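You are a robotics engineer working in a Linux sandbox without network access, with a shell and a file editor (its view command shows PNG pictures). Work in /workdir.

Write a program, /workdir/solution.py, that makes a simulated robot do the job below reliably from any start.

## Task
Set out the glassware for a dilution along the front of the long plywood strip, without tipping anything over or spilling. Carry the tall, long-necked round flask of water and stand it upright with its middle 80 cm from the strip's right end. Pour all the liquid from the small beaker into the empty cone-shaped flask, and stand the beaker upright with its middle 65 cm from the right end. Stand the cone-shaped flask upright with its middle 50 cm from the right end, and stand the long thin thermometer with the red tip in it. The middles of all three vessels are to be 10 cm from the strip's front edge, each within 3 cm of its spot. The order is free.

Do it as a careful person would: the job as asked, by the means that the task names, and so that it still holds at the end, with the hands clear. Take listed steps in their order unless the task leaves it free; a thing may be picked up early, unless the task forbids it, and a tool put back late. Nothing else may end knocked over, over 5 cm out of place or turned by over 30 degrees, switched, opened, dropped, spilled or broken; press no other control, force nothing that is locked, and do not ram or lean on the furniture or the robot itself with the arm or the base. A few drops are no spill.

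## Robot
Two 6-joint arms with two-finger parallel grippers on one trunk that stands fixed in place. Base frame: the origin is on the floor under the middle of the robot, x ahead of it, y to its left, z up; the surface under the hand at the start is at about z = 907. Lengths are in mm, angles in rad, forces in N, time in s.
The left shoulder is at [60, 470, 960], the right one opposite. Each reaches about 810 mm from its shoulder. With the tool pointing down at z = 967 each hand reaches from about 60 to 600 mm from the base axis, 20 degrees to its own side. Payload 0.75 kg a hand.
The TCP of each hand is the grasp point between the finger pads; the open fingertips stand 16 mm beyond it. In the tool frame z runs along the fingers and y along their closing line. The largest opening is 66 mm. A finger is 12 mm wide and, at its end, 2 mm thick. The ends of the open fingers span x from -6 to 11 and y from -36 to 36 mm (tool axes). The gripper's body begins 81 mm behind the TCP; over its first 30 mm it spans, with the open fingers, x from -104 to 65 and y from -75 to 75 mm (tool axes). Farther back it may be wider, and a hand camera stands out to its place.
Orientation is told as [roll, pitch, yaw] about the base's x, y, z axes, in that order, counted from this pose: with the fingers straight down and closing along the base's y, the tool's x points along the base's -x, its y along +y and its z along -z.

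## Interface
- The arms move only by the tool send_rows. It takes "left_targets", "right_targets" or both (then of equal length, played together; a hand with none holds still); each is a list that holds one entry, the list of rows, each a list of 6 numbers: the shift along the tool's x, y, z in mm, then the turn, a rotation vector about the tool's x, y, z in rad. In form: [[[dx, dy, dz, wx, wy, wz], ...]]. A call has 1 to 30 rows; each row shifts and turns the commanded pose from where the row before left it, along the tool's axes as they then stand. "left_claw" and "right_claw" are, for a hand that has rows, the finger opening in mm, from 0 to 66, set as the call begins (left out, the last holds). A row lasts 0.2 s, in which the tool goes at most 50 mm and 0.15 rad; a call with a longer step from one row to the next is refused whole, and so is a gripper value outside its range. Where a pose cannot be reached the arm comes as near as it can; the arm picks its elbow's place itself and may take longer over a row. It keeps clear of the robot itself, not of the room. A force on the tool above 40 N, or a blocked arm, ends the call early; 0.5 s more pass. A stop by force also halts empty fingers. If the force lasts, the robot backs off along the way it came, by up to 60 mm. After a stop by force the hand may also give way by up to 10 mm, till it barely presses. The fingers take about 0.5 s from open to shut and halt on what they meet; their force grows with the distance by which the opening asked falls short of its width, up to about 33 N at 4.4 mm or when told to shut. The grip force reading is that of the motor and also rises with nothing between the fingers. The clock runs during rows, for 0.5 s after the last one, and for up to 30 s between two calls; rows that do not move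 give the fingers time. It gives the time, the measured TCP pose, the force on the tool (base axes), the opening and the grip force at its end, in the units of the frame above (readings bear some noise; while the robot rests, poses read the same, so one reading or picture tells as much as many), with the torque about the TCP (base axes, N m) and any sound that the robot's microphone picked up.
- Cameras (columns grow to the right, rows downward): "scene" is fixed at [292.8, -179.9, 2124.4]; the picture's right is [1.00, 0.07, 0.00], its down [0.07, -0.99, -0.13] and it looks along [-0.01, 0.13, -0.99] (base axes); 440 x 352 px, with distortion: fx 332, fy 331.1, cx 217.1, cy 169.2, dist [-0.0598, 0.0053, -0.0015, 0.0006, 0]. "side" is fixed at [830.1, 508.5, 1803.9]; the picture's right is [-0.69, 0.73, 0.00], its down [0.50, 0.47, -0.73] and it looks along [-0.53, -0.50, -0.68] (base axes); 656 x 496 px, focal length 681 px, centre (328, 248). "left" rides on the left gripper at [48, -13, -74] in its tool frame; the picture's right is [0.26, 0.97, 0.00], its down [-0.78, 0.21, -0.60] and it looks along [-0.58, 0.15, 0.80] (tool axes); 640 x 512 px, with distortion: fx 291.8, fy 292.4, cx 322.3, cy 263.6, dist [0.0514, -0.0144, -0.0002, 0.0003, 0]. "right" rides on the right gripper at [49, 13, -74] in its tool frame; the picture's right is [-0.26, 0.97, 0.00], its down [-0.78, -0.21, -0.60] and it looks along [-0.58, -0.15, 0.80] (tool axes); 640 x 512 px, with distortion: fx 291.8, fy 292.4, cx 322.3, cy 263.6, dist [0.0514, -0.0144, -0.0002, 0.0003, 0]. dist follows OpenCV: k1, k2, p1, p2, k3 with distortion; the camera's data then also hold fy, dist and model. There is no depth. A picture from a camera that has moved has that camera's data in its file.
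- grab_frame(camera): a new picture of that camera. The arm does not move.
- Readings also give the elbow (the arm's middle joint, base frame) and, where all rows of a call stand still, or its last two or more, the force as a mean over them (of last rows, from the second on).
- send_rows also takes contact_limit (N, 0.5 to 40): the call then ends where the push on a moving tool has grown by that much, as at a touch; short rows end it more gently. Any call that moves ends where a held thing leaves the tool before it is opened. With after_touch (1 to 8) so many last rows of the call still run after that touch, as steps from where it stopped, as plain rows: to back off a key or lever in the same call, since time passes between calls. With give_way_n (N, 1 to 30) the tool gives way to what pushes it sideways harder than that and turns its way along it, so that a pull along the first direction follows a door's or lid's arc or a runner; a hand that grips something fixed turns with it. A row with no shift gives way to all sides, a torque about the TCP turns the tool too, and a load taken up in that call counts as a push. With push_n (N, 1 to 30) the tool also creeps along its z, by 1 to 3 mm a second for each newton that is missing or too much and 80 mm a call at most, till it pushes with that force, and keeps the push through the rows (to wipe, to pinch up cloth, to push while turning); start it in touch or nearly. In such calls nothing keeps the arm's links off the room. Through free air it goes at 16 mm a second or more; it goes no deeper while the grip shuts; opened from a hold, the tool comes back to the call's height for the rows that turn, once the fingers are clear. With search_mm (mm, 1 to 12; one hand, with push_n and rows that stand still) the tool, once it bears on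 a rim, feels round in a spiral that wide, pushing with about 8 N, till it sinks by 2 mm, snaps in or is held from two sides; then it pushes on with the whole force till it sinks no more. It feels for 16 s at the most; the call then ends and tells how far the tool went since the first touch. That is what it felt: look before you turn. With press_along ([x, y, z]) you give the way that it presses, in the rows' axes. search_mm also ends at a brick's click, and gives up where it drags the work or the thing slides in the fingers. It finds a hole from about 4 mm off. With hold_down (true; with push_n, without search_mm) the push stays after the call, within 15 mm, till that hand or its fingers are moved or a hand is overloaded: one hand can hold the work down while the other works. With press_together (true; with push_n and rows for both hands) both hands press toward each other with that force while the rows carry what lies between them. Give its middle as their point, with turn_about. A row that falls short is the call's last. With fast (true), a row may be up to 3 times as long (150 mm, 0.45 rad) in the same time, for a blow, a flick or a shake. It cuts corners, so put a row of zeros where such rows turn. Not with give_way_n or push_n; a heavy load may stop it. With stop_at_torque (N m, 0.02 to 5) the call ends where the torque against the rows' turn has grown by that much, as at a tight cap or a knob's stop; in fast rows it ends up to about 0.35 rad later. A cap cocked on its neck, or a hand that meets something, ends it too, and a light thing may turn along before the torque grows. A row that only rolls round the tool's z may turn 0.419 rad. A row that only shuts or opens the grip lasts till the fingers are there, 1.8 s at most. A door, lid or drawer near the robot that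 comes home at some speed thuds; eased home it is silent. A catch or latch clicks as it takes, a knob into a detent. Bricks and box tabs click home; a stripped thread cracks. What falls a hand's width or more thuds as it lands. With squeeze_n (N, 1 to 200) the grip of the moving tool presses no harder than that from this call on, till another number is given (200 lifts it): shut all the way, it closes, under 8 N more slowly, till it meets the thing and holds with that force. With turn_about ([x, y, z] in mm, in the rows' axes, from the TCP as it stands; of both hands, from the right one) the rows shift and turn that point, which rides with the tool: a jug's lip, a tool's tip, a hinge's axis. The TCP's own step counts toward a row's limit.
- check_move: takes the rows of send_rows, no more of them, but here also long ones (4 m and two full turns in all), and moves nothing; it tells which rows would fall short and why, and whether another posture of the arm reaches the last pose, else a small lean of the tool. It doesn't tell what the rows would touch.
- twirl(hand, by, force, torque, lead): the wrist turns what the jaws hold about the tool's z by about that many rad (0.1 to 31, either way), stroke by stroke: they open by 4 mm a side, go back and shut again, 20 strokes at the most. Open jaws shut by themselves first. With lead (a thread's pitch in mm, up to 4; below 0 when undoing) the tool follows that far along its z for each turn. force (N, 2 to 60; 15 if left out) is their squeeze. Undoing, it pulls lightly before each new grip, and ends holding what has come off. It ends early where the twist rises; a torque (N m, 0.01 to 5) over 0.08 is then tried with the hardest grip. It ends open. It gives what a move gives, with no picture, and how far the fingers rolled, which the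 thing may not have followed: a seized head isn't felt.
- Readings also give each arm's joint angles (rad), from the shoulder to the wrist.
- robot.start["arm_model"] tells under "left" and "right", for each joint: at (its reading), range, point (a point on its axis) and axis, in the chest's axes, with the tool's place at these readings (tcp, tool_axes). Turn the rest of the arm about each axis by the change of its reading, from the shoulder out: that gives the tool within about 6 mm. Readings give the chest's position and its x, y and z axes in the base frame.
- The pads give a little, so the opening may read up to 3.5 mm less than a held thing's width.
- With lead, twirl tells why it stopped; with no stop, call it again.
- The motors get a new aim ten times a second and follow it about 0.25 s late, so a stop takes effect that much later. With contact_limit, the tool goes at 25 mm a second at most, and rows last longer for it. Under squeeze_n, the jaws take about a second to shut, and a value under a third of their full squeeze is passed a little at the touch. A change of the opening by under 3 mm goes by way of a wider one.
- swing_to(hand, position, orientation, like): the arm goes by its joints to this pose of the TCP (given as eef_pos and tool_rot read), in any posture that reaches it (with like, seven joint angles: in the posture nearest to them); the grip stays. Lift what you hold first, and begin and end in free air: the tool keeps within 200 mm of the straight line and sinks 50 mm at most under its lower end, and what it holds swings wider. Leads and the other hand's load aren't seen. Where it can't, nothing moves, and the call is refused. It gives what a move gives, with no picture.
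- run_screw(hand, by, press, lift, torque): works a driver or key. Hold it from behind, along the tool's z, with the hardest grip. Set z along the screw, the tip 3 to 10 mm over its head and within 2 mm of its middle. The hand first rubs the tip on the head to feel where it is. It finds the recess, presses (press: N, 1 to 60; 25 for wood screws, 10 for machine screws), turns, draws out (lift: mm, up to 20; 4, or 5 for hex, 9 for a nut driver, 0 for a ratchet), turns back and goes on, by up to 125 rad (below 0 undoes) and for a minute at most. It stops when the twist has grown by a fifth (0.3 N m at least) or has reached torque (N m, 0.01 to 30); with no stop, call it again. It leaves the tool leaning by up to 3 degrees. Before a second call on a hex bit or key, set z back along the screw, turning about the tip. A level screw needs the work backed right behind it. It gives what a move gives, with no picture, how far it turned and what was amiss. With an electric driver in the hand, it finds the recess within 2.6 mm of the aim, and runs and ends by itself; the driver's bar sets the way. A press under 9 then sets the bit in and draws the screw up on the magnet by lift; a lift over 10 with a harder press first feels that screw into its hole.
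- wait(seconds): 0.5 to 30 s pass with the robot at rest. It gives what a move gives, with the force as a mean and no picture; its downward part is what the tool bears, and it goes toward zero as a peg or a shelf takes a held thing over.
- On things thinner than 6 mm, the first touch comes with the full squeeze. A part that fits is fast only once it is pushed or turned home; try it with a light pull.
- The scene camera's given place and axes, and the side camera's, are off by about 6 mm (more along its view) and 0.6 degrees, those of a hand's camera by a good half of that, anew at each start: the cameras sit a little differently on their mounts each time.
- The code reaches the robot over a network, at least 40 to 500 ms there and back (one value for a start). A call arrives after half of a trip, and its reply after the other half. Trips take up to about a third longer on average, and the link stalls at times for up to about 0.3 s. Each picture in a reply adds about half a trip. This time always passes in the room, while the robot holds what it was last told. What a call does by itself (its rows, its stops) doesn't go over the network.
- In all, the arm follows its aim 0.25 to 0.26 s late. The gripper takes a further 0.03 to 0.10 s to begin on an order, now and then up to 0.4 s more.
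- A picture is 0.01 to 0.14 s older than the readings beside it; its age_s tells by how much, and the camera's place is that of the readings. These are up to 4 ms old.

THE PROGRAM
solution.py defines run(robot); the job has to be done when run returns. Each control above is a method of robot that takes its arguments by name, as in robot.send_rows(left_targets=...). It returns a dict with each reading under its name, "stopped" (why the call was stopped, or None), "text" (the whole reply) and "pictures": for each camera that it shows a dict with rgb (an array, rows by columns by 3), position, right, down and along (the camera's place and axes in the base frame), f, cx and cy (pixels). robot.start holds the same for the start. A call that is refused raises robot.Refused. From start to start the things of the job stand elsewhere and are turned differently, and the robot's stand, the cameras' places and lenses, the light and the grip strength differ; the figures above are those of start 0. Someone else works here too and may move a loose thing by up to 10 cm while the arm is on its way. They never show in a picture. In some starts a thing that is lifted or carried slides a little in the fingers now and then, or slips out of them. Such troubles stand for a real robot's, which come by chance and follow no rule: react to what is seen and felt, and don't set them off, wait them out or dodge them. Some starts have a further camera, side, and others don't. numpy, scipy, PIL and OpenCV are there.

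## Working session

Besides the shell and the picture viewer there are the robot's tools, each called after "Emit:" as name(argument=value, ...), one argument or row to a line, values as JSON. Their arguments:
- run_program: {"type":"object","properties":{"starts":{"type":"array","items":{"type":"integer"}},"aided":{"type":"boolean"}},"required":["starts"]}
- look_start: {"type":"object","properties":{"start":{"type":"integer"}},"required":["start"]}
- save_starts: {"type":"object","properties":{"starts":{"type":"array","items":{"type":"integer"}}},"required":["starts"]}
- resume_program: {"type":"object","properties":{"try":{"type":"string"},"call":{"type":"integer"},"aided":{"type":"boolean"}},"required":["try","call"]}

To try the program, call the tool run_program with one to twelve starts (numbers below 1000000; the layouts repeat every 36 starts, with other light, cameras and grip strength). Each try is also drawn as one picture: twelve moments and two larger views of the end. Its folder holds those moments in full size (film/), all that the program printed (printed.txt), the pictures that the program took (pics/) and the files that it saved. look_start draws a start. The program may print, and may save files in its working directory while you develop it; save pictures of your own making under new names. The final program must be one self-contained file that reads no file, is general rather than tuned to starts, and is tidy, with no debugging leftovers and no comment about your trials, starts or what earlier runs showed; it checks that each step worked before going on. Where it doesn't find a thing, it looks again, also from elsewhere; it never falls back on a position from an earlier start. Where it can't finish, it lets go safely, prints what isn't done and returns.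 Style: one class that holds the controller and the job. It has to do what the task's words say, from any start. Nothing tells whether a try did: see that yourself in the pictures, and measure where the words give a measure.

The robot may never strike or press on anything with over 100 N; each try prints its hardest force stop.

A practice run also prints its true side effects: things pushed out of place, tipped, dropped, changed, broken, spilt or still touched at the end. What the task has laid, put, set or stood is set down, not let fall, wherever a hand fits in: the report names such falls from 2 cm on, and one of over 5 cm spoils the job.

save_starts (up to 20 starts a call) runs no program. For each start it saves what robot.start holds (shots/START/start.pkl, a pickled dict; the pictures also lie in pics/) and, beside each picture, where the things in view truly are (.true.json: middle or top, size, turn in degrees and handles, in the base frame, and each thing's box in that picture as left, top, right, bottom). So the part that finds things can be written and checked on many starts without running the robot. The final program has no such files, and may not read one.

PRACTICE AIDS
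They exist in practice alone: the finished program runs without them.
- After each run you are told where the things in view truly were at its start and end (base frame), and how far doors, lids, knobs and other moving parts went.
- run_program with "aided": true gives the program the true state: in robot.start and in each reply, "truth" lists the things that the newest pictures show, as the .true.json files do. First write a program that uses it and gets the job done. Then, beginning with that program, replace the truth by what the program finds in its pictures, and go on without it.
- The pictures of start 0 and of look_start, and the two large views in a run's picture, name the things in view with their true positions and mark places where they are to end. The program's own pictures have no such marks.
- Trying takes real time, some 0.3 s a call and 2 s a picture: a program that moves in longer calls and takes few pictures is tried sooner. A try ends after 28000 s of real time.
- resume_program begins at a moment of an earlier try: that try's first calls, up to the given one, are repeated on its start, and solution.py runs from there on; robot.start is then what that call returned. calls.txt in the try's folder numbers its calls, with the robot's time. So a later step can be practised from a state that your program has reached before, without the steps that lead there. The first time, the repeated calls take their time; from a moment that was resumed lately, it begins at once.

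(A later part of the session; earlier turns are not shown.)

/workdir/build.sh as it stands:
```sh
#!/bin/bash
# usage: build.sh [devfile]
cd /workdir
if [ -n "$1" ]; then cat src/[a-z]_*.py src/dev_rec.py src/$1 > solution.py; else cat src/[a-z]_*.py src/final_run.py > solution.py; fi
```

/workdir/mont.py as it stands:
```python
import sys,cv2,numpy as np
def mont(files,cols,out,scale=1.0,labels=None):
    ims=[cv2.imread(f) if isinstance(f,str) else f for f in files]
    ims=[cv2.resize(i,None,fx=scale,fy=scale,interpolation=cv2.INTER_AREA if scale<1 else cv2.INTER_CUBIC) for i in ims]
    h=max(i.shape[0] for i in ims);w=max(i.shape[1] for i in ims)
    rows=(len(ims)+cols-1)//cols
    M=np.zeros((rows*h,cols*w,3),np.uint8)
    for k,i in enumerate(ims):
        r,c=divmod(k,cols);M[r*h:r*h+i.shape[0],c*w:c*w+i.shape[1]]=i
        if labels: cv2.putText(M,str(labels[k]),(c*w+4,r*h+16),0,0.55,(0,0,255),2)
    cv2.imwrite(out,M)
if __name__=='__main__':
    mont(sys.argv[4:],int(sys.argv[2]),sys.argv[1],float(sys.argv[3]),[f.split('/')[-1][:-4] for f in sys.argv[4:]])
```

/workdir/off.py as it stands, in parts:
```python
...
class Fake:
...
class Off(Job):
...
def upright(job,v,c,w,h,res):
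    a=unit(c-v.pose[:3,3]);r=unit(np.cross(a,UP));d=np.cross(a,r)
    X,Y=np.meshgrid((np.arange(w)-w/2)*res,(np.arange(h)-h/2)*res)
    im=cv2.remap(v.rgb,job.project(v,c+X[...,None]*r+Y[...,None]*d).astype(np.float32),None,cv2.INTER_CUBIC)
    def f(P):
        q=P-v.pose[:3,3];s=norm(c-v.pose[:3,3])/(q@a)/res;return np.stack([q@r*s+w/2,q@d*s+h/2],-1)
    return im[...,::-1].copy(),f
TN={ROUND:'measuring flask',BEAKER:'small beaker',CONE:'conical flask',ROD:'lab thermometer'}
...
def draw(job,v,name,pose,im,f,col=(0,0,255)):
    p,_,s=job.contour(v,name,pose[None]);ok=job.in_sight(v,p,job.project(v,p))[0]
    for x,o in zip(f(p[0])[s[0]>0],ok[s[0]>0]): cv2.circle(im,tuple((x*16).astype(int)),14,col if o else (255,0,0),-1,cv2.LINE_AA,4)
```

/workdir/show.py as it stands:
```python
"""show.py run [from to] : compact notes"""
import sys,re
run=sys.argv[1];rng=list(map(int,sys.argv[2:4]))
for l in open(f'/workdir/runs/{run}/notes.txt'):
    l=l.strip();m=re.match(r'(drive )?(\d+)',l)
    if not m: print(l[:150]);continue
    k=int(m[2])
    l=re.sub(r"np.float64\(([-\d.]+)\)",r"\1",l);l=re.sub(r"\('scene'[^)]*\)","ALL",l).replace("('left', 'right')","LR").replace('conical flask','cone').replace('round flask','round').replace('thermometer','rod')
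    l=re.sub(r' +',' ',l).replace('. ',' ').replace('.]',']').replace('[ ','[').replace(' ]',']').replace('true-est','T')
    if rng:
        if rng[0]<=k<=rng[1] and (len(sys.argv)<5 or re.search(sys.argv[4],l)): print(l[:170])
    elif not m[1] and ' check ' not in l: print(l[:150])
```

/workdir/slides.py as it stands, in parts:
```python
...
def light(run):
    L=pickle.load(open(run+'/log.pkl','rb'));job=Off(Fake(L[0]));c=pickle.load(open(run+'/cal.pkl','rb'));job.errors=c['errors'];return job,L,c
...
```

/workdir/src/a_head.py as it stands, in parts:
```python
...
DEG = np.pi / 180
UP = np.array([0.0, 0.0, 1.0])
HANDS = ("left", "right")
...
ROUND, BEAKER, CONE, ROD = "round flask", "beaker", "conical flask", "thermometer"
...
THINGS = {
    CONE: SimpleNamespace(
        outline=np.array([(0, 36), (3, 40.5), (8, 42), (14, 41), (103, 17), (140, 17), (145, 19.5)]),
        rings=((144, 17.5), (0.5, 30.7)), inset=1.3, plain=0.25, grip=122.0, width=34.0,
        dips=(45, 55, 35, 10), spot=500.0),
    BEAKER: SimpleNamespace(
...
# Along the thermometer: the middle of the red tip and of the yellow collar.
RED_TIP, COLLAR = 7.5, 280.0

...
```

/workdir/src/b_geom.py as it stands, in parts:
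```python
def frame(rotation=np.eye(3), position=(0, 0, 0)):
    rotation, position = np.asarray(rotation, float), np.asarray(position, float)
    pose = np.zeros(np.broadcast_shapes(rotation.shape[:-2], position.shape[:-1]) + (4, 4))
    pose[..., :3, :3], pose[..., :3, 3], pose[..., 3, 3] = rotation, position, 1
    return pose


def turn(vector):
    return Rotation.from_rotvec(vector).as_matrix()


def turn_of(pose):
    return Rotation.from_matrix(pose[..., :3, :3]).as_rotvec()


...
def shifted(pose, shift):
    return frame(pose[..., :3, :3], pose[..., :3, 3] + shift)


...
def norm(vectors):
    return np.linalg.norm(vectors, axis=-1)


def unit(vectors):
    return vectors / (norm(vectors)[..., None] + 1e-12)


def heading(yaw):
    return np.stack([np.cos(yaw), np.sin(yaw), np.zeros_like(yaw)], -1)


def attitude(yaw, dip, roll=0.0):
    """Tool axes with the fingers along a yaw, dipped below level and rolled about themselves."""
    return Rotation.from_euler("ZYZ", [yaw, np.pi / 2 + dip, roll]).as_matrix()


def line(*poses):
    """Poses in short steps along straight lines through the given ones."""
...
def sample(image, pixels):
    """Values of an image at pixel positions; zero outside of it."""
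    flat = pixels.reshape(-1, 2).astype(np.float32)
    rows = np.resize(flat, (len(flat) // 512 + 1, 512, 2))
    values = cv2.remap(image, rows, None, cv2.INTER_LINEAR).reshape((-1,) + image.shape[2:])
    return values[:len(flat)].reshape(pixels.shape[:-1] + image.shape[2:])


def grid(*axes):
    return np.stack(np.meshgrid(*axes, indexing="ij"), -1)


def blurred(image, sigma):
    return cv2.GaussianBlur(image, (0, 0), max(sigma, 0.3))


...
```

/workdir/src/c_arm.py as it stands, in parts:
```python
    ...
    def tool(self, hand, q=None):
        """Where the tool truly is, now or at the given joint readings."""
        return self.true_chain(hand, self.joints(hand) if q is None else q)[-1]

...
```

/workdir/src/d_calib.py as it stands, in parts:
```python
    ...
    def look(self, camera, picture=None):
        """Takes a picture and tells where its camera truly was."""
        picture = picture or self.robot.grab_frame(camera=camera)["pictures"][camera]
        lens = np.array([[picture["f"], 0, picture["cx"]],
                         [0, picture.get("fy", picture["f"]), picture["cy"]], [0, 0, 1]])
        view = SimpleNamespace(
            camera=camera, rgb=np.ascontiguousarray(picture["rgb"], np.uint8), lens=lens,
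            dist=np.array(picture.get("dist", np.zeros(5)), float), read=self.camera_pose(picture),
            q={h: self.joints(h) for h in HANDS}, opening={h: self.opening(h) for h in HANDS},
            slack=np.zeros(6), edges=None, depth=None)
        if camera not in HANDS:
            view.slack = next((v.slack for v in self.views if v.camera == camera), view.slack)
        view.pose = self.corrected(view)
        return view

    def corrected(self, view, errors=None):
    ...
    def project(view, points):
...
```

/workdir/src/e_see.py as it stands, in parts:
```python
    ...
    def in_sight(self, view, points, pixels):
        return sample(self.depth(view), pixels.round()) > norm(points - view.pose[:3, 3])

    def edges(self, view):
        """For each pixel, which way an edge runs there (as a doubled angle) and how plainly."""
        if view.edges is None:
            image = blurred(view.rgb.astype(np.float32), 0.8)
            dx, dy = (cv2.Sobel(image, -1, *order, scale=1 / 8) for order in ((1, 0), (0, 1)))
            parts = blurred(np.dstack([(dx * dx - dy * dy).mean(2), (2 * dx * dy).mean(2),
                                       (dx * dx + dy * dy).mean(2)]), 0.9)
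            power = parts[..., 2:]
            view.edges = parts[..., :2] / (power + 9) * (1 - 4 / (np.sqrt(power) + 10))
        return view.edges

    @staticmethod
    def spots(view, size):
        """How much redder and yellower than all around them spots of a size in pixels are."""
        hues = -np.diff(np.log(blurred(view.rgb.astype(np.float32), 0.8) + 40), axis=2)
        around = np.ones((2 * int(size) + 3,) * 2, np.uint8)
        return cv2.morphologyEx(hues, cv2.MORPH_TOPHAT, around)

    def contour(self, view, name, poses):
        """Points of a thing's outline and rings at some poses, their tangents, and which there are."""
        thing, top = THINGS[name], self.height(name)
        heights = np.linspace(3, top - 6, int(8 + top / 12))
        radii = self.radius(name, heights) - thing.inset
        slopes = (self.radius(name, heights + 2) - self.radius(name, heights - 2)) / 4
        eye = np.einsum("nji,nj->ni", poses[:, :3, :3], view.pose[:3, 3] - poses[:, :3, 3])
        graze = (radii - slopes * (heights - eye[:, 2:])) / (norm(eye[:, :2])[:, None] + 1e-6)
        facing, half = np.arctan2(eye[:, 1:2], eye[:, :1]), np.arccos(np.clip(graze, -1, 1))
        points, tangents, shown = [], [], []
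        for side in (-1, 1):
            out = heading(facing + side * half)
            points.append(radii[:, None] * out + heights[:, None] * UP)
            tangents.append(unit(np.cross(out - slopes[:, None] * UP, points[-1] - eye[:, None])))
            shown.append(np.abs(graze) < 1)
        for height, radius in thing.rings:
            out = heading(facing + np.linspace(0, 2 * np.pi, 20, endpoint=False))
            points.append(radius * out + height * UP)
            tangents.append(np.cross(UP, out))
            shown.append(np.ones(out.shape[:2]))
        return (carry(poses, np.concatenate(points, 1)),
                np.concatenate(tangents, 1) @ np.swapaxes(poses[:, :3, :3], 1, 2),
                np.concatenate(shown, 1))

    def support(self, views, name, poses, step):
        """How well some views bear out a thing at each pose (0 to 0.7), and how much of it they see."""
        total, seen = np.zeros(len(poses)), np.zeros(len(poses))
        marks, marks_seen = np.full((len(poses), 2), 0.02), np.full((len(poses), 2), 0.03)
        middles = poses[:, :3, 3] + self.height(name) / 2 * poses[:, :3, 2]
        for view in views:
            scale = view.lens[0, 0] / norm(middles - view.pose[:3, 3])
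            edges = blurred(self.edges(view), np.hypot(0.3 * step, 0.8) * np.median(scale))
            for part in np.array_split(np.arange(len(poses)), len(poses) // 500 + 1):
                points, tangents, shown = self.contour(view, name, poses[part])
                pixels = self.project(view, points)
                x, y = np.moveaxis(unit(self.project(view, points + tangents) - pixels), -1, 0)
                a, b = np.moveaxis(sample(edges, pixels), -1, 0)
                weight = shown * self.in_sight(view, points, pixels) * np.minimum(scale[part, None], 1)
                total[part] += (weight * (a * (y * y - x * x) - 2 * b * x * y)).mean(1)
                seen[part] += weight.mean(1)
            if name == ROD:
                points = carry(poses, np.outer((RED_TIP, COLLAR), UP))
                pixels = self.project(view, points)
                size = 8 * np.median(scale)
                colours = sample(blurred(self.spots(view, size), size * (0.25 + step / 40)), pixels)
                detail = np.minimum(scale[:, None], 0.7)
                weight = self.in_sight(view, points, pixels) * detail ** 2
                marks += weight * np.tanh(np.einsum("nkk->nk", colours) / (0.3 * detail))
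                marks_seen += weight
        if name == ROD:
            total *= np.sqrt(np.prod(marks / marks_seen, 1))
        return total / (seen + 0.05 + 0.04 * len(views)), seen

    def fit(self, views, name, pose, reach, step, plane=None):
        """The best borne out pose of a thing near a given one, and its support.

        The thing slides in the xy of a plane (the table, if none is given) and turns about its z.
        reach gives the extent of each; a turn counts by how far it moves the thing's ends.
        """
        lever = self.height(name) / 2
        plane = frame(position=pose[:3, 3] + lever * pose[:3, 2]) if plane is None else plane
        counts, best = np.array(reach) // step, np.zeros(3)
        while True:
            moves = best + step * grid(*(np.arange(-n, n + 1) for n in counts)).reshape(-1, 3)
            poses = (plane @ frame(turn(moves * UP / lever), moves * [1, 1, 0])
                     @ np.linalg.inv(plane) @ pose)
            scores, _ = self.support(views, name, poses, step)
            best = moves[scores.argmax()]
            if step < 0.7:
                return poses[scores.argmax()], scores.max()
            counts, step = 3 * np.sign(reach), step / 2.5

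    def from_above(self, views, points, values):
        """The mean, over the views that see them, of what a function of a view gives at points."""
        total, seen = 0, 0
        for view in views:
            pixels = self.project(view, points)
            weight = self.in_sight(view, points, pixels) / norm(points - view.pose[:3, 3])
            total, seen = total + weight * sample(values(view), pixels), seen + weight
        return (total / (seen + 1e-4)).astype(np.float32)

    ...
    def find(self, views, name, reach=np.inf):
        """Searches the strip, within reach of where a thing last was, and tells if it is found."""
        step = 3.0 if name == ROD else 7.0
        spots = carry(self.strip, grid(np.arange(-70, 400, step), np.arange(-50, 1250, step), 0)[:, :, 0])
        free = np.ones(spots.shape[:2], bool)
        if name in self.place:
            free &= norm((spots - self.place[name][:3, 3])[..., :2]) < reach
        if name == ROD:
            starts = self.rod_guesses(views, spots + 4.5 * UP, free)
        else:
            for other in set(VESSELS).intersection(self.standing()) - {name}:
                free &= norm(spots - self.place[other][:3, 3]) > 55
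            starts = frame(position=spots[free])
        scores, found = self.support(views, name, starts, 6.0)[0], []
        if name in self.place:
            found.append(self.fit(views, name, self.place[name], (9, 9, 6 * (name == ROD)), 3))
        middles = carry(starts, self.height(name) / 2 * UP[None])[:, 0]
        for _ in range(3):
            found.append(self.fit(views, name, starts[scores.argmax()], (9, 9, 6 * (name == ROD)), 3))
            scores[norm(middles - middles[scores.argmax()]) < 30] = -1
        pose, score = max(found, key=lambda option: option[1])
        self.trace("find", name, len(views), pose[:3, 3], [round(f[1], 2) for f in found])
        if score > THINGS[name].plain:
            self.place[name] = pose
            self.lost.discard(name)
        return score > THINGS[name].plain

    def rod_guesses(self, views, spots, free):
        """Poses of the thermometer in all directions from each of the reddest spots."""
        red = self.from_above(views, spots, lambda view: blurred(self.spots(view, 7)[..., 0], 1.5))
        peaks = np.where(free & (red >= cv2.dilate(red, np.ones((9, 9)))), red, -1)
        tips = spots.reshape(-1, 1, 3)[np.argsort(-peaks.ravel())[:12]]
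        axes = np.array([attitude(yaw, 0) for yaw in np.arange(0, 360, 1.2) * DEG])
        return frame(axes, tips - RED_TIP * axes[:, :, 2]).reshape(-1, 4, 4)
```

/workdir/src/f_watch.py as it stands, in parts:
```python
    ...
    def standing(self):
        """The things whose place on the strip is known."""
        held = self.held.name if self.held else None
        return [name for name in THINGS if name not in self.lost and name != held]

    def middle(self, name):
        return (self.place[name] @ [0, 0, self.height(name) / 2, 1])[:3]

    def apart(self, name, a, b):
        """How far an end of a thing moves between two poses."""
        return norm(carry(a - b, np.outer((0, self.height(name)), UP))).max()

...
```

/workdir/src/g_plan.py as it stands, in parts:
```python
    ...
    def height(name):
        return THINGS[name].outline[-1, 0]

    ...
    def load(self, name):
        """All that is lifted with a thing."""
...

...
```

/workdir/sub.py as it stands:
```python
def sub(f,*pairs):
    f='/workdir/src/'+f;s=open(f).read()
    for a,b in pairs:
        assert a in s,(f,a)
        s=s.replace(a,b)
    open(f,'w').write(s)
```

View /workdir/tmp/a.png

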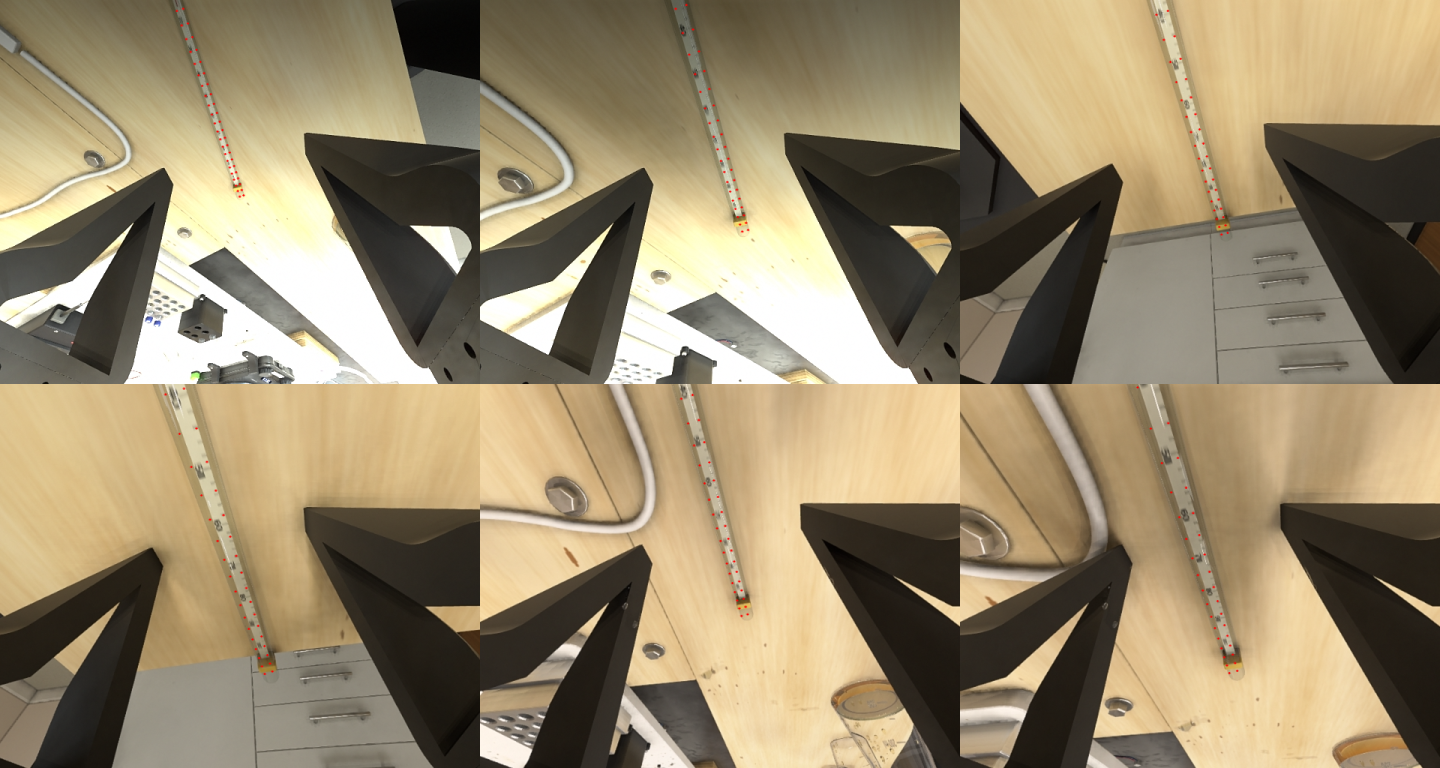

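```bash
cd /workdir && cat > mkset.py <<'E'
"""compact per-run dataset of view groups with truth"""
from off import *
os.makedirs('sets',exist_ok=True)
for run in sys.argv[1:]:
    L=pickle.load(open(run+'/log.pkl','rb'));c=pickle.load(open(run+'/cal.pkl','rb'));ex=c.pop('extra')
    G=[];T={};reading=L[0];cur=[];sigs=[]
    for k,r in enumerate(L+[{}]):
        if r.get('pictures') and k:
            for cam,p in r['pictures'].items(): cur.append((cam,p,{a:b for a,b in reading.items() if a not in ('pictures','truth','text','call')},k))
            T.update({o['name']:o for o in r.get('truth',[])})
            continue
        if cur and k>32:
            e=[x for x in ex if x['call']==k-1]
            if e:
                sig=np.r_[reading['left_eef_pos'],reading['right_eef_pos'],reading['left_grip_width']*2,reading['right_grip_width']*2,np.ravel([T[n]['centre'] for n in TN.values()]),len(cur)*50]
                if not any(np.abs(sig-s).max()<20 for s in sigs):
                    sigs.append(sig);G.append(dict(call=k-1,pics=cur,truth=dict(T),state=e[0],whats=[x['what'] for x in e]))
            cur=[]
        if 't' in r: reading=r
    start=dict(L[0]);start['pictures']={k:None for k in start['pictures']}
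    pickle.dump(dict(start=start,cal=c,groups=G,found=[x for x in ex if x['what']=='check'][0]['place']),open('sets/'+os.path.basename(run)+'.pkl','wb'));print(run,len(G))
E
python3 mkset.py runs/010_* runs/011_* | tr '\n' ' '; cat >> off.py <<'E'
def groups(path,want=lambda g:True):
    D=pickle.load(open(path,'rb'));job=Off(Fake(D['start']));c=D['cal'];job.errors=c['errors'];job.table=c['table']
    T0=D['groups'][0]['truth']
    A=np.array([T0[TN[n]]['centre'][:2] for n in THINGS]);B=np.array([(D['found'][n]@[0,0,job.height(n)/2,1])[:2] for n in THINGS])
    a=(A-A.mean(0))@[1,1j];b=(B-B.mean(0))@[1,1j];z=(b@a.conj())/(a@a.conj())
    def conv(p): w=z*((np.array(p[:2])-A.mean(0))@[1,1j]);return np.r_[B.mean(0)+[w.real,w.imag],p[2]-907+job.table]
    for g in D['groups']:
        if not want(g): continue
        V=[]
        for cam,p,reading,k in g['pics']:
            job.reading=reading;v=job.look(cam,dict(p,rgb=cv2.imdecode(p['png'],1)));v.call=k
            if cam in c['slack']: v.slack=c['slack'][cam];v.pose=job.corrected(v)
            V.append(v)
        e=g['state'];job.goal=e['goal'];job.strip=e['strip'];job.lost=set();job.poured=e['poured'];job.inserted=e['inserted'];job.held=e['held'] and SimpleNamespace(**e['held'])
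        job.place={};g['mid']={}
        for n in THINGS:
            t=g['truth'][TN[n]];p=g['mid'][n]=conv(t['centre'])
            job.place[n]=frame(position=[*p[:2],job.table]) if n!=ROD else frame(attitude(t['yaw']*DEG,0),np.r_[p[:2],job.table+4.5]-150*heading(np.array(t['yaw']*DEG)))
        if g['truth'][TN[ROD]]['centre'][2]>1000 and not job.held: job.inserted=True
        yield job,V,g
E
python3 - <<'E'
from sub import sub
s=open('src/e_see.py').read()
i=s.index("    def edges(self, view):");j=s.index("    def contour(")
s=s[:i]+'''    @staticmethod
    def edges(view, scale):
        """For each pixel, which way an edge runs there (as a doubled angle) and how plainly.

        The picture is smoothed to suit things that it shows at a scale in pixels a mm.
        """
        size = np.clip(round(2 * scale / 1.2) / 2, 1, 4)
        if size not in view.edges:
            image = blurred(view.rgb.astype(np.float32), 0.8 * size)
            dx, dy = (cv2.Sobel(image, -1, *order, scale=size / 8) for order in ((1, 0), (0, 1)))
            parts = blurred(np.dstack([(dx * dx - dy * dy).mean(2), (2 * dx * dy).mean(2),
                                       (dx * dx + dy * dy).mean(2)]), 0.9 * size)
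            power = parts[..., 2:]
            view.edges[size] = parts[..., :2] / (power + 9) * (1 - 4 / (np.sqrt(power) + 10))
        return view.edges[size]

    @staticmethod
    def spots(view, hue, size):
        """How much redder (hue 0) or yellower (1) than all around them spots of a size are."""
        shades = np.log(blurred(view.rgb[..., hue:hue + 2].astype(np.float32), 0.8) + 40)
        around = np.ones((2 * int(size) + 3,) * 2, np.uint8)
        return cv2.morphologyEx(shades[..., 0] - shades[..., 1], cv2.MORPH_TOPHAT, around)

'''+s[j:]
i=s.index("    def support(");j=s.index("    def fit(")
s=s[:i]+'''    def support(self, views, name, poses, step):
        """How well some views bear out a thing at each pose (0 to 0.7), and how much of it they see."""
        total, seen = np.zeros(len(poses)), np.zeros(len(poses))
        middles = poses[:, :3, 3] + self.height(name) / 2 * poses[:, :3, 2]
        for view in views:
            scale = view.lens[0, 0] / norm(middles - view.pose[:3, 3])
            edges = blurred(self.edges(view, np.median(scale)), 0.3 * step * np.median(scale))
            for part in np.array_split(np.arange(len(poses)), len(poses) // 500 + 1):
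                points, tangents, shown = self.contour(view, name, poses[part])
                pixels = self.project(view, points)
                x, y = np.moveaxis(unit(self.project(view, points + tangents) - pixels), -1, 0)
                a, b = np.moveaxis(sample(edges, pixels), -1, 0)
                weight = shown * self.in_sight(view, points, pixels) * np.minimum(scale[part, None], 1)
                total[part] += (weight * (a * (y * y - x * x) - 2 * b * x * y)).mean(1)
                seen[part] += weight.mean(1)
        if name == ROD:
            total *= np.sqrt(np.prod([self.marked(views, hue, poses, step) for hue in (0, 1)], 0))
        return total / (seen + 0.05 + 0.04 * len(views)), seen

    def marked(self, views, hue, poses, step):
        """How plainly (0 to 1) the thermometer's red tip or yellow collar shows at each pose."""
        points, total, seen = poses[:, :3, 3] + MARKS[hue] * poses[:, :3, 2], 0.035, 0.05
        for view in views:
            pixels, scale = self.project(view, points), view.lens[0, 0] / norm(points - view.pose[:3, 3])
            size, detail = 8 * np.median(scale), np.minimum(scale, 0.7)
            weight = self.in_sight(view, points, pixels) * detail ** 2
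            if weight.any():
                spots = blurred(self.spots(view, hue, size), size * (0.25 + step / 40))
                total = total + weight * np.tanh(sample(spots, pixels) / (0.25 * detail))
            seen = seen + weight
        return total / seen

'''+s[j:]
s=s.replace("self.spots(view, 7)[..., 0]","self.spots(view, 0, 7)").replace("RED_TIP *","MARKS[0] *")
open('src/e_see.py','w').write(s)
sub('a_head.py',("RED_TIP, COLLAR = 7.5, 280.0","MARKS = (7.5, 280.0)"))
sub('d_calib.py',("edges=None","edges={}"))
E
./build.sh; cat > b1.py <<'E'
"""benchmark of standing checks"""
from off import *
import glob,multiprocessing as mp
cv2.setNumThreads(1)
names=[n for n in THINGS if n[0] in sys.argv[1]]
def one(path):
    out=[];rng=np.random.default_rng(0)
    for job,V,g in groups(path,lambda g:'check' in g['whats']):
        for n in job.standing():
            if n not in names or (n==ROD and job.inserted): continue
            pose=job.place[n];seen=job.support(V,n,pose[None],2)[1][0]
            near,here=job.fit(V,n,pose,(5,5,5*(n==ROD)),2.5)
            d=rng.uniform(20,100)*heading(np.array(rng.uniform(0,7)));p2=shifted(pose,d)
            seen2=job.support(V,n,p2[None],2)[1][0]
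            _,here2=job.fit(V,n,p2,(5,5,5*(n==ROD)),2.5)
            far,there=job.fit(V,n,p2,(110,110,0),6)
            hd=min(norm(job.tool(h)[:3,3]-job.middle(n)) for h in HANDS)
            out.append((os.path.basename(path)[:-4],g['call'],n,len(V),hd,seen,here,job.apart(n,near,pose),seen2,here2,there,job.apart(n,far,near)))
    return out
if __name__=='__main__':
    with mp.Pool(2) as p: R=sum(p.map(one,sorted(glob.glob('sets/'+(sys.argv[3] if sys.argv[3:] else '*')+'.pkl')),1),[])
    pickle.dump(R,open(sys.argv[2],'wb'))
E
export OMP_NUM_THREADS=1 OPENBLAS_NUM_THREADS=1; time python3 b1.py cbrt tmp/b1.pkl
```

```text
runs/010_start1 27 runs/010_start2 34 runs/010_start3 40 runs/011_start10 36 runs/011_start11 19 runs/011_start12 35 runs/011_start13 24 runs/011_start14 32 runs/011_start15 39 runs/011_start4 34 runs/011_start5 36 runs/011_start6 32 runs/011_start7 40 runs/011_start8 30 runs/011_start9 34 
real	3m4.962s
user	5m46.832s
sys	0m2.225s
```

```bash
cd /workdir && python3 -c "import matplotlib" ; cat > b1p.py <<'E'
import pickle,sys,numpy as np,cv2
from mont import mont
R=pickle.load(open(sys.argv[1],'rb'));ims=[]
for n in sorted({r[2] for r in R}):
    A=np.array([r[3:] for r in R if r[2]==n]);im=np.full((380,640,3),255,np.uint8)
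    P=lambda x,y:(int(30+x*180),int(360-y*500))
    for y in np.arange(0,.71,.1): cv2.line(im,P(0,y),P(4,y),(200,200,200));cv2.putText(im,'%.1f'%y,P(-.16,y),0,.4,0)
    for x in np.arange(0,3.5,.5): cv2.line(im,P(x,0),P(x,.7),(200,200,200));cv2.putText(im,'%.1f'%x,P(x,-.03),0,.4,0)
    for nv,hd,seen,here,err,seen2,here2,there,e2 in A:
        cv2.circle(im,P(seen,here),2,(0,160,0) if err<6 else (0,200,255),-1);cv2.circle(im,P(seen2,here2),2,(255,0,0),-1)
        if e2>12: cv2.drawMarker(im,P(seen,there),(0,0,255),1,5)
    cv2.putText(im,n,(400,20),0,.6,0);ims.append(im)
mont(ims,2,'tmp/a.png')
E
python3 b1p.py tmp/b1.pkl
```

```text
Traceback (most recent call last):
  File "<string>", line 1, in <module>
    import matplotlib
ModuleNotFoundError: No module named 'matplotlib'
```

View /workdir/tmp/a.png

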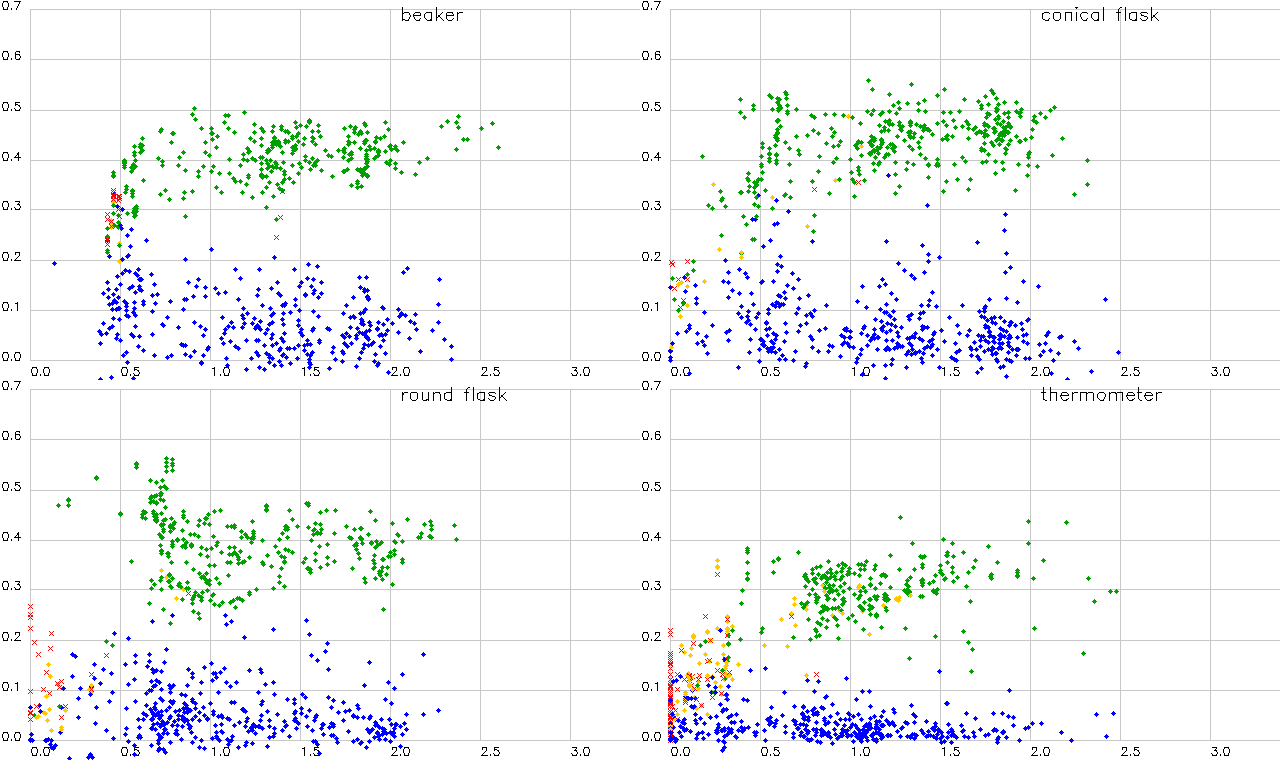

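```bash
cd /workdir && cat > t15.py <<'E'
from slides import *
for r in sys.argv[1:]:
    job,L,c=light(r)
    for k,x in enumerate(L):
        if 'call' in x and x['call'][1].get('right_claw')==0 and x['right_eef_pos'][2]<935 and abs(x['right_tool_rot'][1])<.5:
            o=[]
            for y in [y for y in L[:k+1] if 't' in y][-5:]:
                job.reading=y;o.append('%.1f/%.0f'%(job.tool('right')[2,3]-job.table,y['right_ft_force'][2]))
            T=job.tool('right')
            print(r[9:],k,*o,x['right_grip_width'],x['right_mean force'],bool(x['stopped']),T[:2,3].round(),T[2,:2])
E
python3 t15.py runs/007* runs/010_* runs/011_*; cat > t12.py <<'E'
from off import *
ims=[]
for r in (5,7,10):
  for job,V,g in groups(f'sets/011_start{r}.pkl',lambda g:'stands' in g['whats']):
    for v in V:
      im,f=upright(job,v,job.place[CONE][:3,3]+155*UP,110,560,.6);cv2.putText(im,f'{r} {v.camera}',(3,14),0,.5,(255,0,255));ims.append(im)
mont(ims,12,'tmp/a.png')
E
python3 t12.py; python3 show.py 011_start7 40 80 'beaker|SET'
```

```text
start0 145 19.6/7 16.4/7 16.4/9 15.8/19 16.1/18 10.1 [-1.52, 0.12, 18.03] False [ 394. -298.] [-0.  0.]
start2 222 63.1/6 14.9/6 13.5/2 13.8/21 13.9/1 46.8 [-1.65, -0.03, 20.66] True [ 434. -421.] [0. 0.]
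start2 248 63.0/6 17.1/6 13.9/12 13.9/20 14.0/0 24.5 [-3.01, -0.45, 20.57] True [ 429. -421.] [ 0. -0.]
start2 274 65.5/7 15.1/6 13.1/12 14.0/23 13.7/0 58.1 [0.8, -0.84, 23.17] True [ 426. -421.] [ 0.   -0.01]
start2 299 163.0/7 63.6/6 14.3/6 14.5/17 13.7/19 9.7 [-3.0, 0.02, 17.81] False [ 425. -421.] [ 0.   -0.01]
start3 233 163.7/7 67.7/8 18.1/7 16.6/15 16.4/14 9.6 [-2.67, -0.72, 13.96] False [ 377. -259.] [0. 0.]
start10 386 14.3/7 12.5/18 12.3/27 12.3/11 12.4/-1 56.4 [-5.29, -2.64, 13.25] True [ 383. -417.] [-0.  0.]
start10 411 14.4/7 12.4/14 11.9/25 12.6/16 11.9/13 9.4 [-2.97, -0.93, 14.14] False [ 381. -419.] [-0.   -0.01]
start12 186 17.3/6 15.1/11 14.0/21 14.7/7 14.0/9 9.8 [-1.3, 0.36, 9.35] False [ 367. -311.] [-0.  0.]
start15 739 63.7/7 17.1/7 15.2/19 15.2/14 15.2/-1 46.8 [3.24, 2.41, 15.41] True [ 403. -317.] [-0. -0.]
start4 180 13.5/8 11.5/12 11.5/24 12.2/14 11.1/12 9.6 [-4.12, -0.76, 11.16] False [ 372. -371.] [0.   0.01]
start5 185 19.9/7 17.2/12 17.5/21 17.5/4 16.7/7 9.6 [-0.74, -1.42, 7.03] False [ 420. -340.] [0. 0.]
start6 171 65.8/7 16.6/8 15.6/18 15.1/9 15.1/11 9.4 [1.72, 1.74, 9.71] False [ 323. -208.] [-0.  0.]
start7 236 66.6/-5 17.0/7 15.9/13 16.4/14 15.4/10 9.4 [4.9, 3.9, 10.17] False [ 518. -215.] [0. 0.]
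42 71s check beaker ALL [0 -1] 0.4 [0 -0.96] 0.4 T [-0 -0 1]
45 75s check beaker LR [1 -1.5] 0.4 [0.96 -1.44] 0.4 T [-0 -0 1]
48 78s check beaker LR [1.7 -1.1] 0.38 [1.63 -1.06] 0.38 T [-1 0 1]
51 81s check beaker LR [0.6 -0.4] 0.27 [0.58 -0.38] 0.27 T [-1 1 1]
55 86s hold beaker 7.06 0.27 10.79 0.33 T [-6 3 1]
55 86s SETBACK there is no free way for the beaker
60 90s hold beaker 0.6 0.33 0.48 0.33 T [-1 1 -0]
71 107s check beaker ALL [1.4 0.6] 0.42 [1.44 0.58] 0.42 T [1 2 1]
71 107s STEP beaker left 30.0 True
76 113s check beaker ALL [0.6 0.6] 0.39 [0.58 0.58] 0.39 T [1 2 1]
79 117s check beaker LR [0.6 1] 0.37 [0.58 0.96] 0.37 T [1 2 1]
```

View /workdir/tmp/a.png

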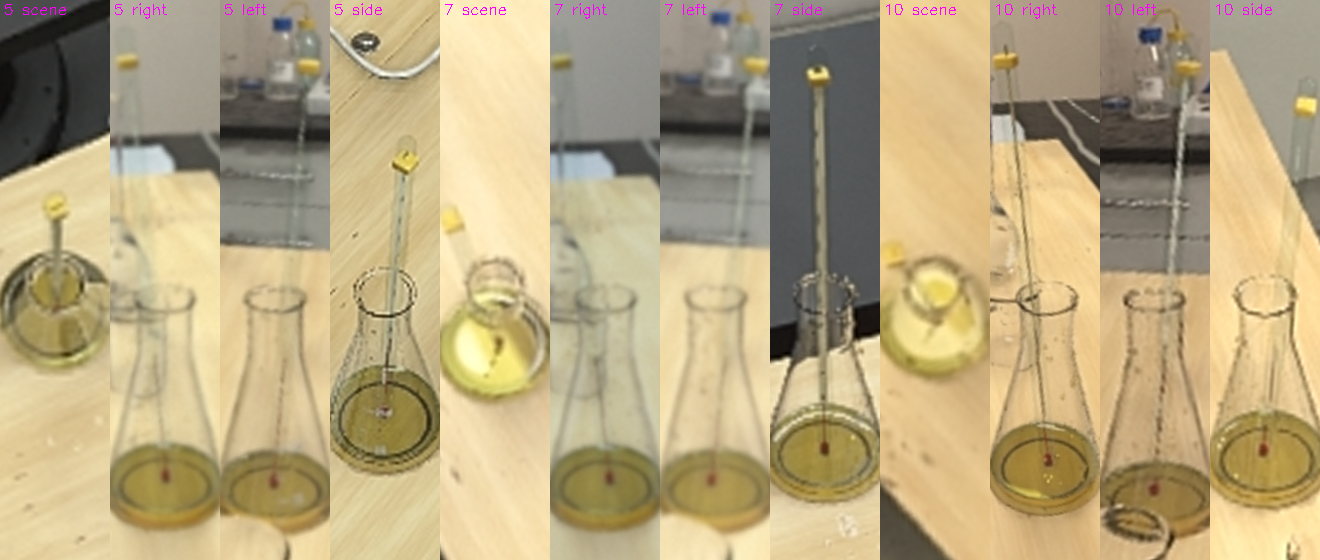

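```bash
cd /workdir && python3 - <<'E'
from sub import sub
s=open('src/e_see.py').read()
i=s.index("    def fit(");j=s.index("    def from_above(")
s=s[:i]+'''    def fit(self, views, name, pose, step, slides, turns=(0, 0, 0), axes=None):
        """The best borne out pose of a thing near a given one, and its support.

        The thing slides along some axes and turns about them, by default those of the base through
        its middle. A turn is told by how far it moves the thing's ends.
        """
        lever = self.height(name) / 2
        axes = frame(position=pose[:3, 3] + lever * pose[:3, 2]) if axes is None else axes
        counts, best = np.ceil(np.r_[slides, turns] / step), np.zeros(6)
        while True:
            moves = best + step * grid(*(np.arange(-n, n + 1) for n in counts)).reshape(-1, 6)
            poses = axes @ frame(turn(moves[:, 3:] / lever), moves[:, :3]) @ np.linalg.inv(axes) @ pose
            scores, _ = self.support(views, name, poses, step)
            best = moves[scores.argmax()]
            if step < 1:
                return poses[scores.argmax()], scores.max()
            counts, step = 2 * np.sign(counts), step / 2

    def refit(self, views, name, pose, reach):
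        """Fits a thing that rests on the table, within some reach of a pose."""
        return self.fit(views, name, pose, 6 if reach > 20 else 3, (reach, reach, 0),
                        (0, 0, 3 * (name == ROD)))

'''+s[j:]
s=s.replace("self.fit(views, name, self.place[name], (9, 9, 6 * (name == ROD)), 3))","self.refit(views, name, self.place[name], 3))").replace("self.fit(views, name, starts[scores.argmax()], (9, 9, 6 * (name == ROD)), 3))","self.refit(views, name, starts[scores.argmax()], 9))")
s=s.replace('''            total *= np.sqrt(np.prod([self.marked(views, hue, poses, step) for hue in (0, 1)], 0))
''','''            for hue, along in enumerate(MARKS):
                total *= self.marked(views, hue, poses[:, :3, 3] + along * poses[:, :3, 2], step) ** 0.5
''').replace('''    def marked(self, views, hue, poses, step):
        """How plainly (0 to 1) the thermometer's red tip or yellow collar shows at each pose."""
        points, total, seen = poses[:, :3, 3] + MARKS[hue] * poses[:, :3, 2], 0.035, 0.05
''','''    def marked(self, views, hue, points, step):
        """How plainly (0 to 1) the thermometer's red tip or yellow collar shows at each point."""
        total, seen = 0.035, 0.05
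''')
open('src/e_see.py','w').write(s)
E
./build.sh; cat > b3.py <<'E'
from off import *
import glob
for path in sorted(glob.glob('sets/*.pkl')):
    o=[]
    for job,V,g in groups(path,lambda g:'STEP' in g['whats'] or 'stands' in g['whats']):
        if len(V)<4 or not job.poured: continue
        V=[v for v in V if v.camera!='side']
        m=[job.marked(V,hue,job.place[CONE][:3,3]+grid(np.arange(-r,r+1,3),np.arange(-r,r+1,3),MARKS[hue]+np.array([-3,0,3,6])).reshape(-1,3),3).max() for hue,r in enumerate((27,48))]
        o.append(('*' if job.inserted else '')+'%.2f/%.2f'%tuple(m))
    print(path[9:-4],*o)
E
python3 b3.py
cat > b2.py <<'E'
"""benchmark of holds"""
from off import *
import glob,multiprocessing as mp
cv2.setNumThreads(1)
def one(path):
    out=[];holds={}
    for job,V,g in groups(path,lambda g:'hold' in g['whats']):
        H=job.held;n=H.name
        if len({v.camera for v in V})<2: continue
        if 'noside' in sys.argv: V=[v for v in V if v.camera!='side']
        hold=holds.setdefault(H.grasp.tobytes(),H.hold)
        tool=job.tool(H.hand);pose=tool@hold
        axes=frame(pose[:3,:3],tool[:3,3]);h=job.height(n)
        near,here=job.fit(V,n,pose,1.5,(1.5,1.5,1.5),(0,0,0),axes)
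        far,there=job.fit(V,n,pose,3,(0,3,39),(0,h/3,0),axes)
        far2,there2=job.fit(V,n,far,3,(3,0,3),(3,3,0),axes)
        rel=lambda p:(np.linalg.inv(pose)@p@[0,0,h/2,1])[:3]-h/2*UP
        tr=(np.linalg.inv(pose)@[*g['mid'][n],1])[:3]-h/2*UP
        out.append((os.path.basename(path)[9:-4],g['call'],n,len(V),tr,g['truth'][TN[n]].get('tilt',0),np.arccos(pose[2,2])/DEG,here,there,there2,rel(near),rel(far),rel(far2),turn_of(np.linalg.inv(pose)@far)/DEG,turn_of(np.linalg.inv(pose)@far2)/DEG))
    return out
if __name__=='__main__':
    with mp.Pool(2) as p: R=sum(p.map(one,sorted(glob.glob('sets/*.pkl')),1),[])
    pickle.dump(R,open('tmp/b2.pkl','wb'))
    for n in THINGS:
        A=[r for r in R if r[2]==n and abs(r[4][2])<7]
        print(n,len(A),'true off',np.mean([r[4] for r in A],0),np.std([r[4] for r in A],0),'here',np.percentile([r[7] for r in A],[0,10,50]),'ratio',np.percentile([r[8]/r[7] for r in A],[50,90,100]),np.percentile([r[9]/r[7] for r in A],[50,90,100]))
        for k in (10,11,12): print('   err',np.mean([r[k]-r[4] for r in A],0),np.std([r[k]-r[4] for r in A],0),np.abs([r[k]-r[4] for r in A]).max(0))
        for r in R:
            if r[2]==n and (abs(r[4][2])>=7 or r[8]/r[7]>1.12): print('  ',r[0],r[1],r[3],r[4].round(),r[5],'%.0f %.2f %.2f %.2f'%r[6:10],r[11].round(),r[12].round(),r[14][:2].round())
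E
export OMP_NUM_THREADS=1 OPENBLAS_NUM_THREADS=1; time python3 b2.py noside
```

```text
start1 0.19/0.37 0.20/0.24
start2 0.24/0.37 0.22/0.33 0.23/0.32 *0.75/0.94
start3 0.26/0.35 0.20/0.27 0.20/0.27 *0.70/0.96
start10 0.18/0.37 0.21/0.26 0.22/0.24 *0.62/0.95
start11
start12 0.22/0.33 0.26/0.23 0.22/0.28 *0.56/0.95
start13 0.21/0.31 0.21/0.27
start14 0.22/0.29 0.22/0.38 0.21/0.38
start15 0.21/0.32 0.25/0.32
start4 0.27/0.30 0.25/0.26 0.27/0.26 *0.58/0.95
start5 0.23/0.27 0.26/0.31 0.26/0.27 *0.58/0.94
start6 0.28/0.16 0.29/0.31 0.23/0.33 *0.64/0.95
start7 0.24/0.28 0.24/0.28 0.23/0.27 *0.58/0.94
start8 0.21/0.25 0.20/0.30 0.20/0.33
start9 0.26/0.28 0.23/0.30
conical flask 28 true off [0.35 0.35 0.18] [1.35 1.26 0.92] here [0.34 0.36 0.4 ] ratio [1.03 1.13 1.17] [1.05 1.14 1.17]
   err [-0.11 -0.37  0.87] [2.16 1.03 1.18] [4.64 3.13 2.86]
   err [ 2.07 -0.53  1.42] [2.74 1.15 1.22] [9.63 3.6  3.29]
   err [ 2.1  -0.53  1.39] [3.1  1.13 1.34] [8.88 3.12 3.32]
   3 117 3 [-5.  0.  0.] 3 0 0.36 0.42 0.42 [ 5. -2.  3.] [ 4. -2.  3.] [-0. -6.]
   12 113 2 [ 2. -1.  2.] 0 1 0.39 0.46 0.46 [ 5. -1.  3.] [ 4. -1.  3.] [-0. -6.]
   12 118 3 [ 0. -1. -1.] 0 0 0.40 0.47 0.47 [ 4. -2.  1.] [ 3. -1.  1.] [ 1. -5.]
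   14 119 3 [  7.   3. -19.] 1 0 0.15 0.42 0.43 [  3.   1. -18.] [  3.   2. -18.] [ 1. -4.]
   14 124 3 [  8.   3. -20.] 1 1 0.21 0.39 0.43 [ -3.   2. -21.] [  3.   1. -19.] [-0.  5.]
   7 163 3 [ -2.  -1. -19.] 1 0 0.33 0.42 0.43 [  2.  -1. -20.] [  1.  -1. -19.] [-1. -2.]
beaker 86 true off [-0.55  0.24  0.48] [1.28 0.89 1.34] here [0.32 0.37 0.41] ratio [1.02 1.07 1.16] [1.04 1.1  1.37]
   err [ 0.46 -0.02  0.2 ] [1.2  1.04 1.11] [4.03 4.02 3.91]
   err [0.9  0.13 0.71] [1.31 0.95 1.25] [7.67 2.52 7.04]
   err [0.62 0.15 0.49] [1.07 0.96 0.99] [4.48 2.68 3.8 ]
   15 137 3 [-3.  1. -5.] 8 0 0.35 0.41 0.43 [-1.  1. -5.] [-1.  2. -5.] [-1. -7.]
   15 427 3 [ -2.  -1. -20.] 2 0 0.24 0.42 0.45 [ -0.   0. -23.] [ -3.  -1. -21.] [-1. -0.]
   15 459 3 [ -2.  -2. -19.] 8 1 0.23 0.40 0.41 [  1.  -1. -19.] [ -1.  -1. -18.] [-1. -7.]
   15 464 3 [ -2.  -1. -20.] 7 1 0.19 0.33 0.34 [  1.  -1. -20.] [ -1.  -1. -20.] [-1. -6.]
   4 82 3 [ 1.  0. -0.] 6 0 0.38 0.43 0.43 [1. 1. 0.] [1. 1. 0.] [0. 6.]
round flask 31 true off [-1.37 -0.04  0.55] [1.73 0.56 0.71] here [0.22 0.25 0.28] ratio [1.   1.11 1.21] [1.05 1.21 1.26]
   err [0.23 0.79 1.63] [1.88 0.8  1.04] [4.11 2.46 3.47]
   err [ 1.78  0.88 -1.66] [ 3.09  0.75 12.53] [13.18  2.47 40.69]
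   err [ 1.39  0.73 -2.02] [ 4.83  1.07 12.61] [22.85  3.46 41.65]
   2 194 3 [-3.  0.  2.] 3 3 0.28 0.34 0.35 [-3.  2.  7.] [-3.  1.  6.] [-0.  2.]
   3 147 3 [  4.   7. -21.] 7 1 0.17 0.24 0.32 [  3.   2. -11.] [  6.   6. -12.] [ 2. -3.]
   3 152 3 [  4.   6. -21.] 5 1 0.19 0.23 0.25 [ 2.  3. -9.] [ 2.  4. -9.] [ 1. -2.]
   3 157 3 [  5.   6. -20.] 4 2 0.17 0.27 0.30 [  4.   3. -16.] [  5.   5. -16.] [ 2. -2.]
   10 352 3 [ -1.   6. -22.] 6 1 0.15 0.22 0.29 [  1.   4. -23.] [  3.   7. -19.] [2. 2.]
   13 120 2 [-5. -0.  0.] 1 1 0.25 0.29 0.30 [-0.  2.  5.] [-1.  1.  5.] [-0. -0.]
   14 156 3 [  1.   4. -19.] 4 0 0.18 0.26 0.28 [  0.   2. -17.] [  2.   3. -16.] [ 1. -2.]
   14 161 3 [ -1.   3. -20.] 2 6 0.27 0.37 0.38 [  3.   2. -17.] [  3.   3. -17.] [ 0. -2.]
   4 146 2 [ -4.  -1. -20.] 0 0 0.24 0.37 0.37 [ -0.   2. -14.] [ -1.   1. -14.] [0. 1.]
   4 151 3 [ -2.  -1. -19.] 1 1 0.26 0.35 0.35 [ -0.   1. -13.] [ -1.   1. -13.] [ 0. -0.]
   8 147 2 [-2.  0.  0.] 1 1 0.30 0.34 0.35 [  0.   2. -40.] [ -0.  -2. -40.] [-2.  1.]
thermometer 24 true off [-0.25  0.05 -1.53] [1.56 0.89 1.8 ] here [0.11 0.13 0.21] ratio [0.96 1.   1.04] [1.04 1.13 1.26]
   err [ 1.91 -0.08  1.19] [1.89 0.88 1.52] [5.03 1.88 4.5 ]
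   err [0.52 0.14 1.35] [1.57 0.89 1.97] [3.55 1.88 6.7 ]
   err [2.19 0.18 1.24] [2.46 1.24 1.83] [8.05 2.27 5.2 ]
real	0m33.967s
user	1m4.025s
sys	0m0.794s
```

```bash
cd /workdir && cat > t12.py <<'E'
from off import *
ims=[];own=[]
for r in ('010_start2','011_start4','011_start5','011_start7','011_start12'):
  for job,V,g in groups(f'sets/{r}.pkl',lambda g:'hold' in g['whats'] and g['state']['held']['name']==ROD):
    pose=job.tool('right')@job.held.hold
    for v in V:
      m=[job.marked([v],h,(pose@[0,0,MARKS[h],1])[None,:3],1)[0] for h in (0,1)]
      t='%.2f %.2f %.2f'%(job.support([v],ROD,pose[None],1)[0][0],*m)
      if v.camera=='left':
        im,f=upright(job,v,(pose@[0,0,140,1])[:3],90,520,.65);cv2.putText(im,t,(1,14),0,.35,(255,0,255));ims.append(im)
        for h in MARKS: cv2.circle(im,tuple(f((pose@[0,0,h,1])[:3]).astype(int)),14,(255,0,0))
      if v.camera=='right' and len(own)<3:
        im=v.rgb[...,::-1].copy();draw(job,v,ROD,pose,im,lambda p:job.project(v,p));cv2.putText(im,t,(1,24),0,.8,(255,0,255));own.append(cv2.resize(im,(450,360)))
cv2.imwrite('tmp/a.png',np.vstack([np.hstack(ims),np.hstack(own)]))
E
python3 t12.py
```

```text
(no output)
```

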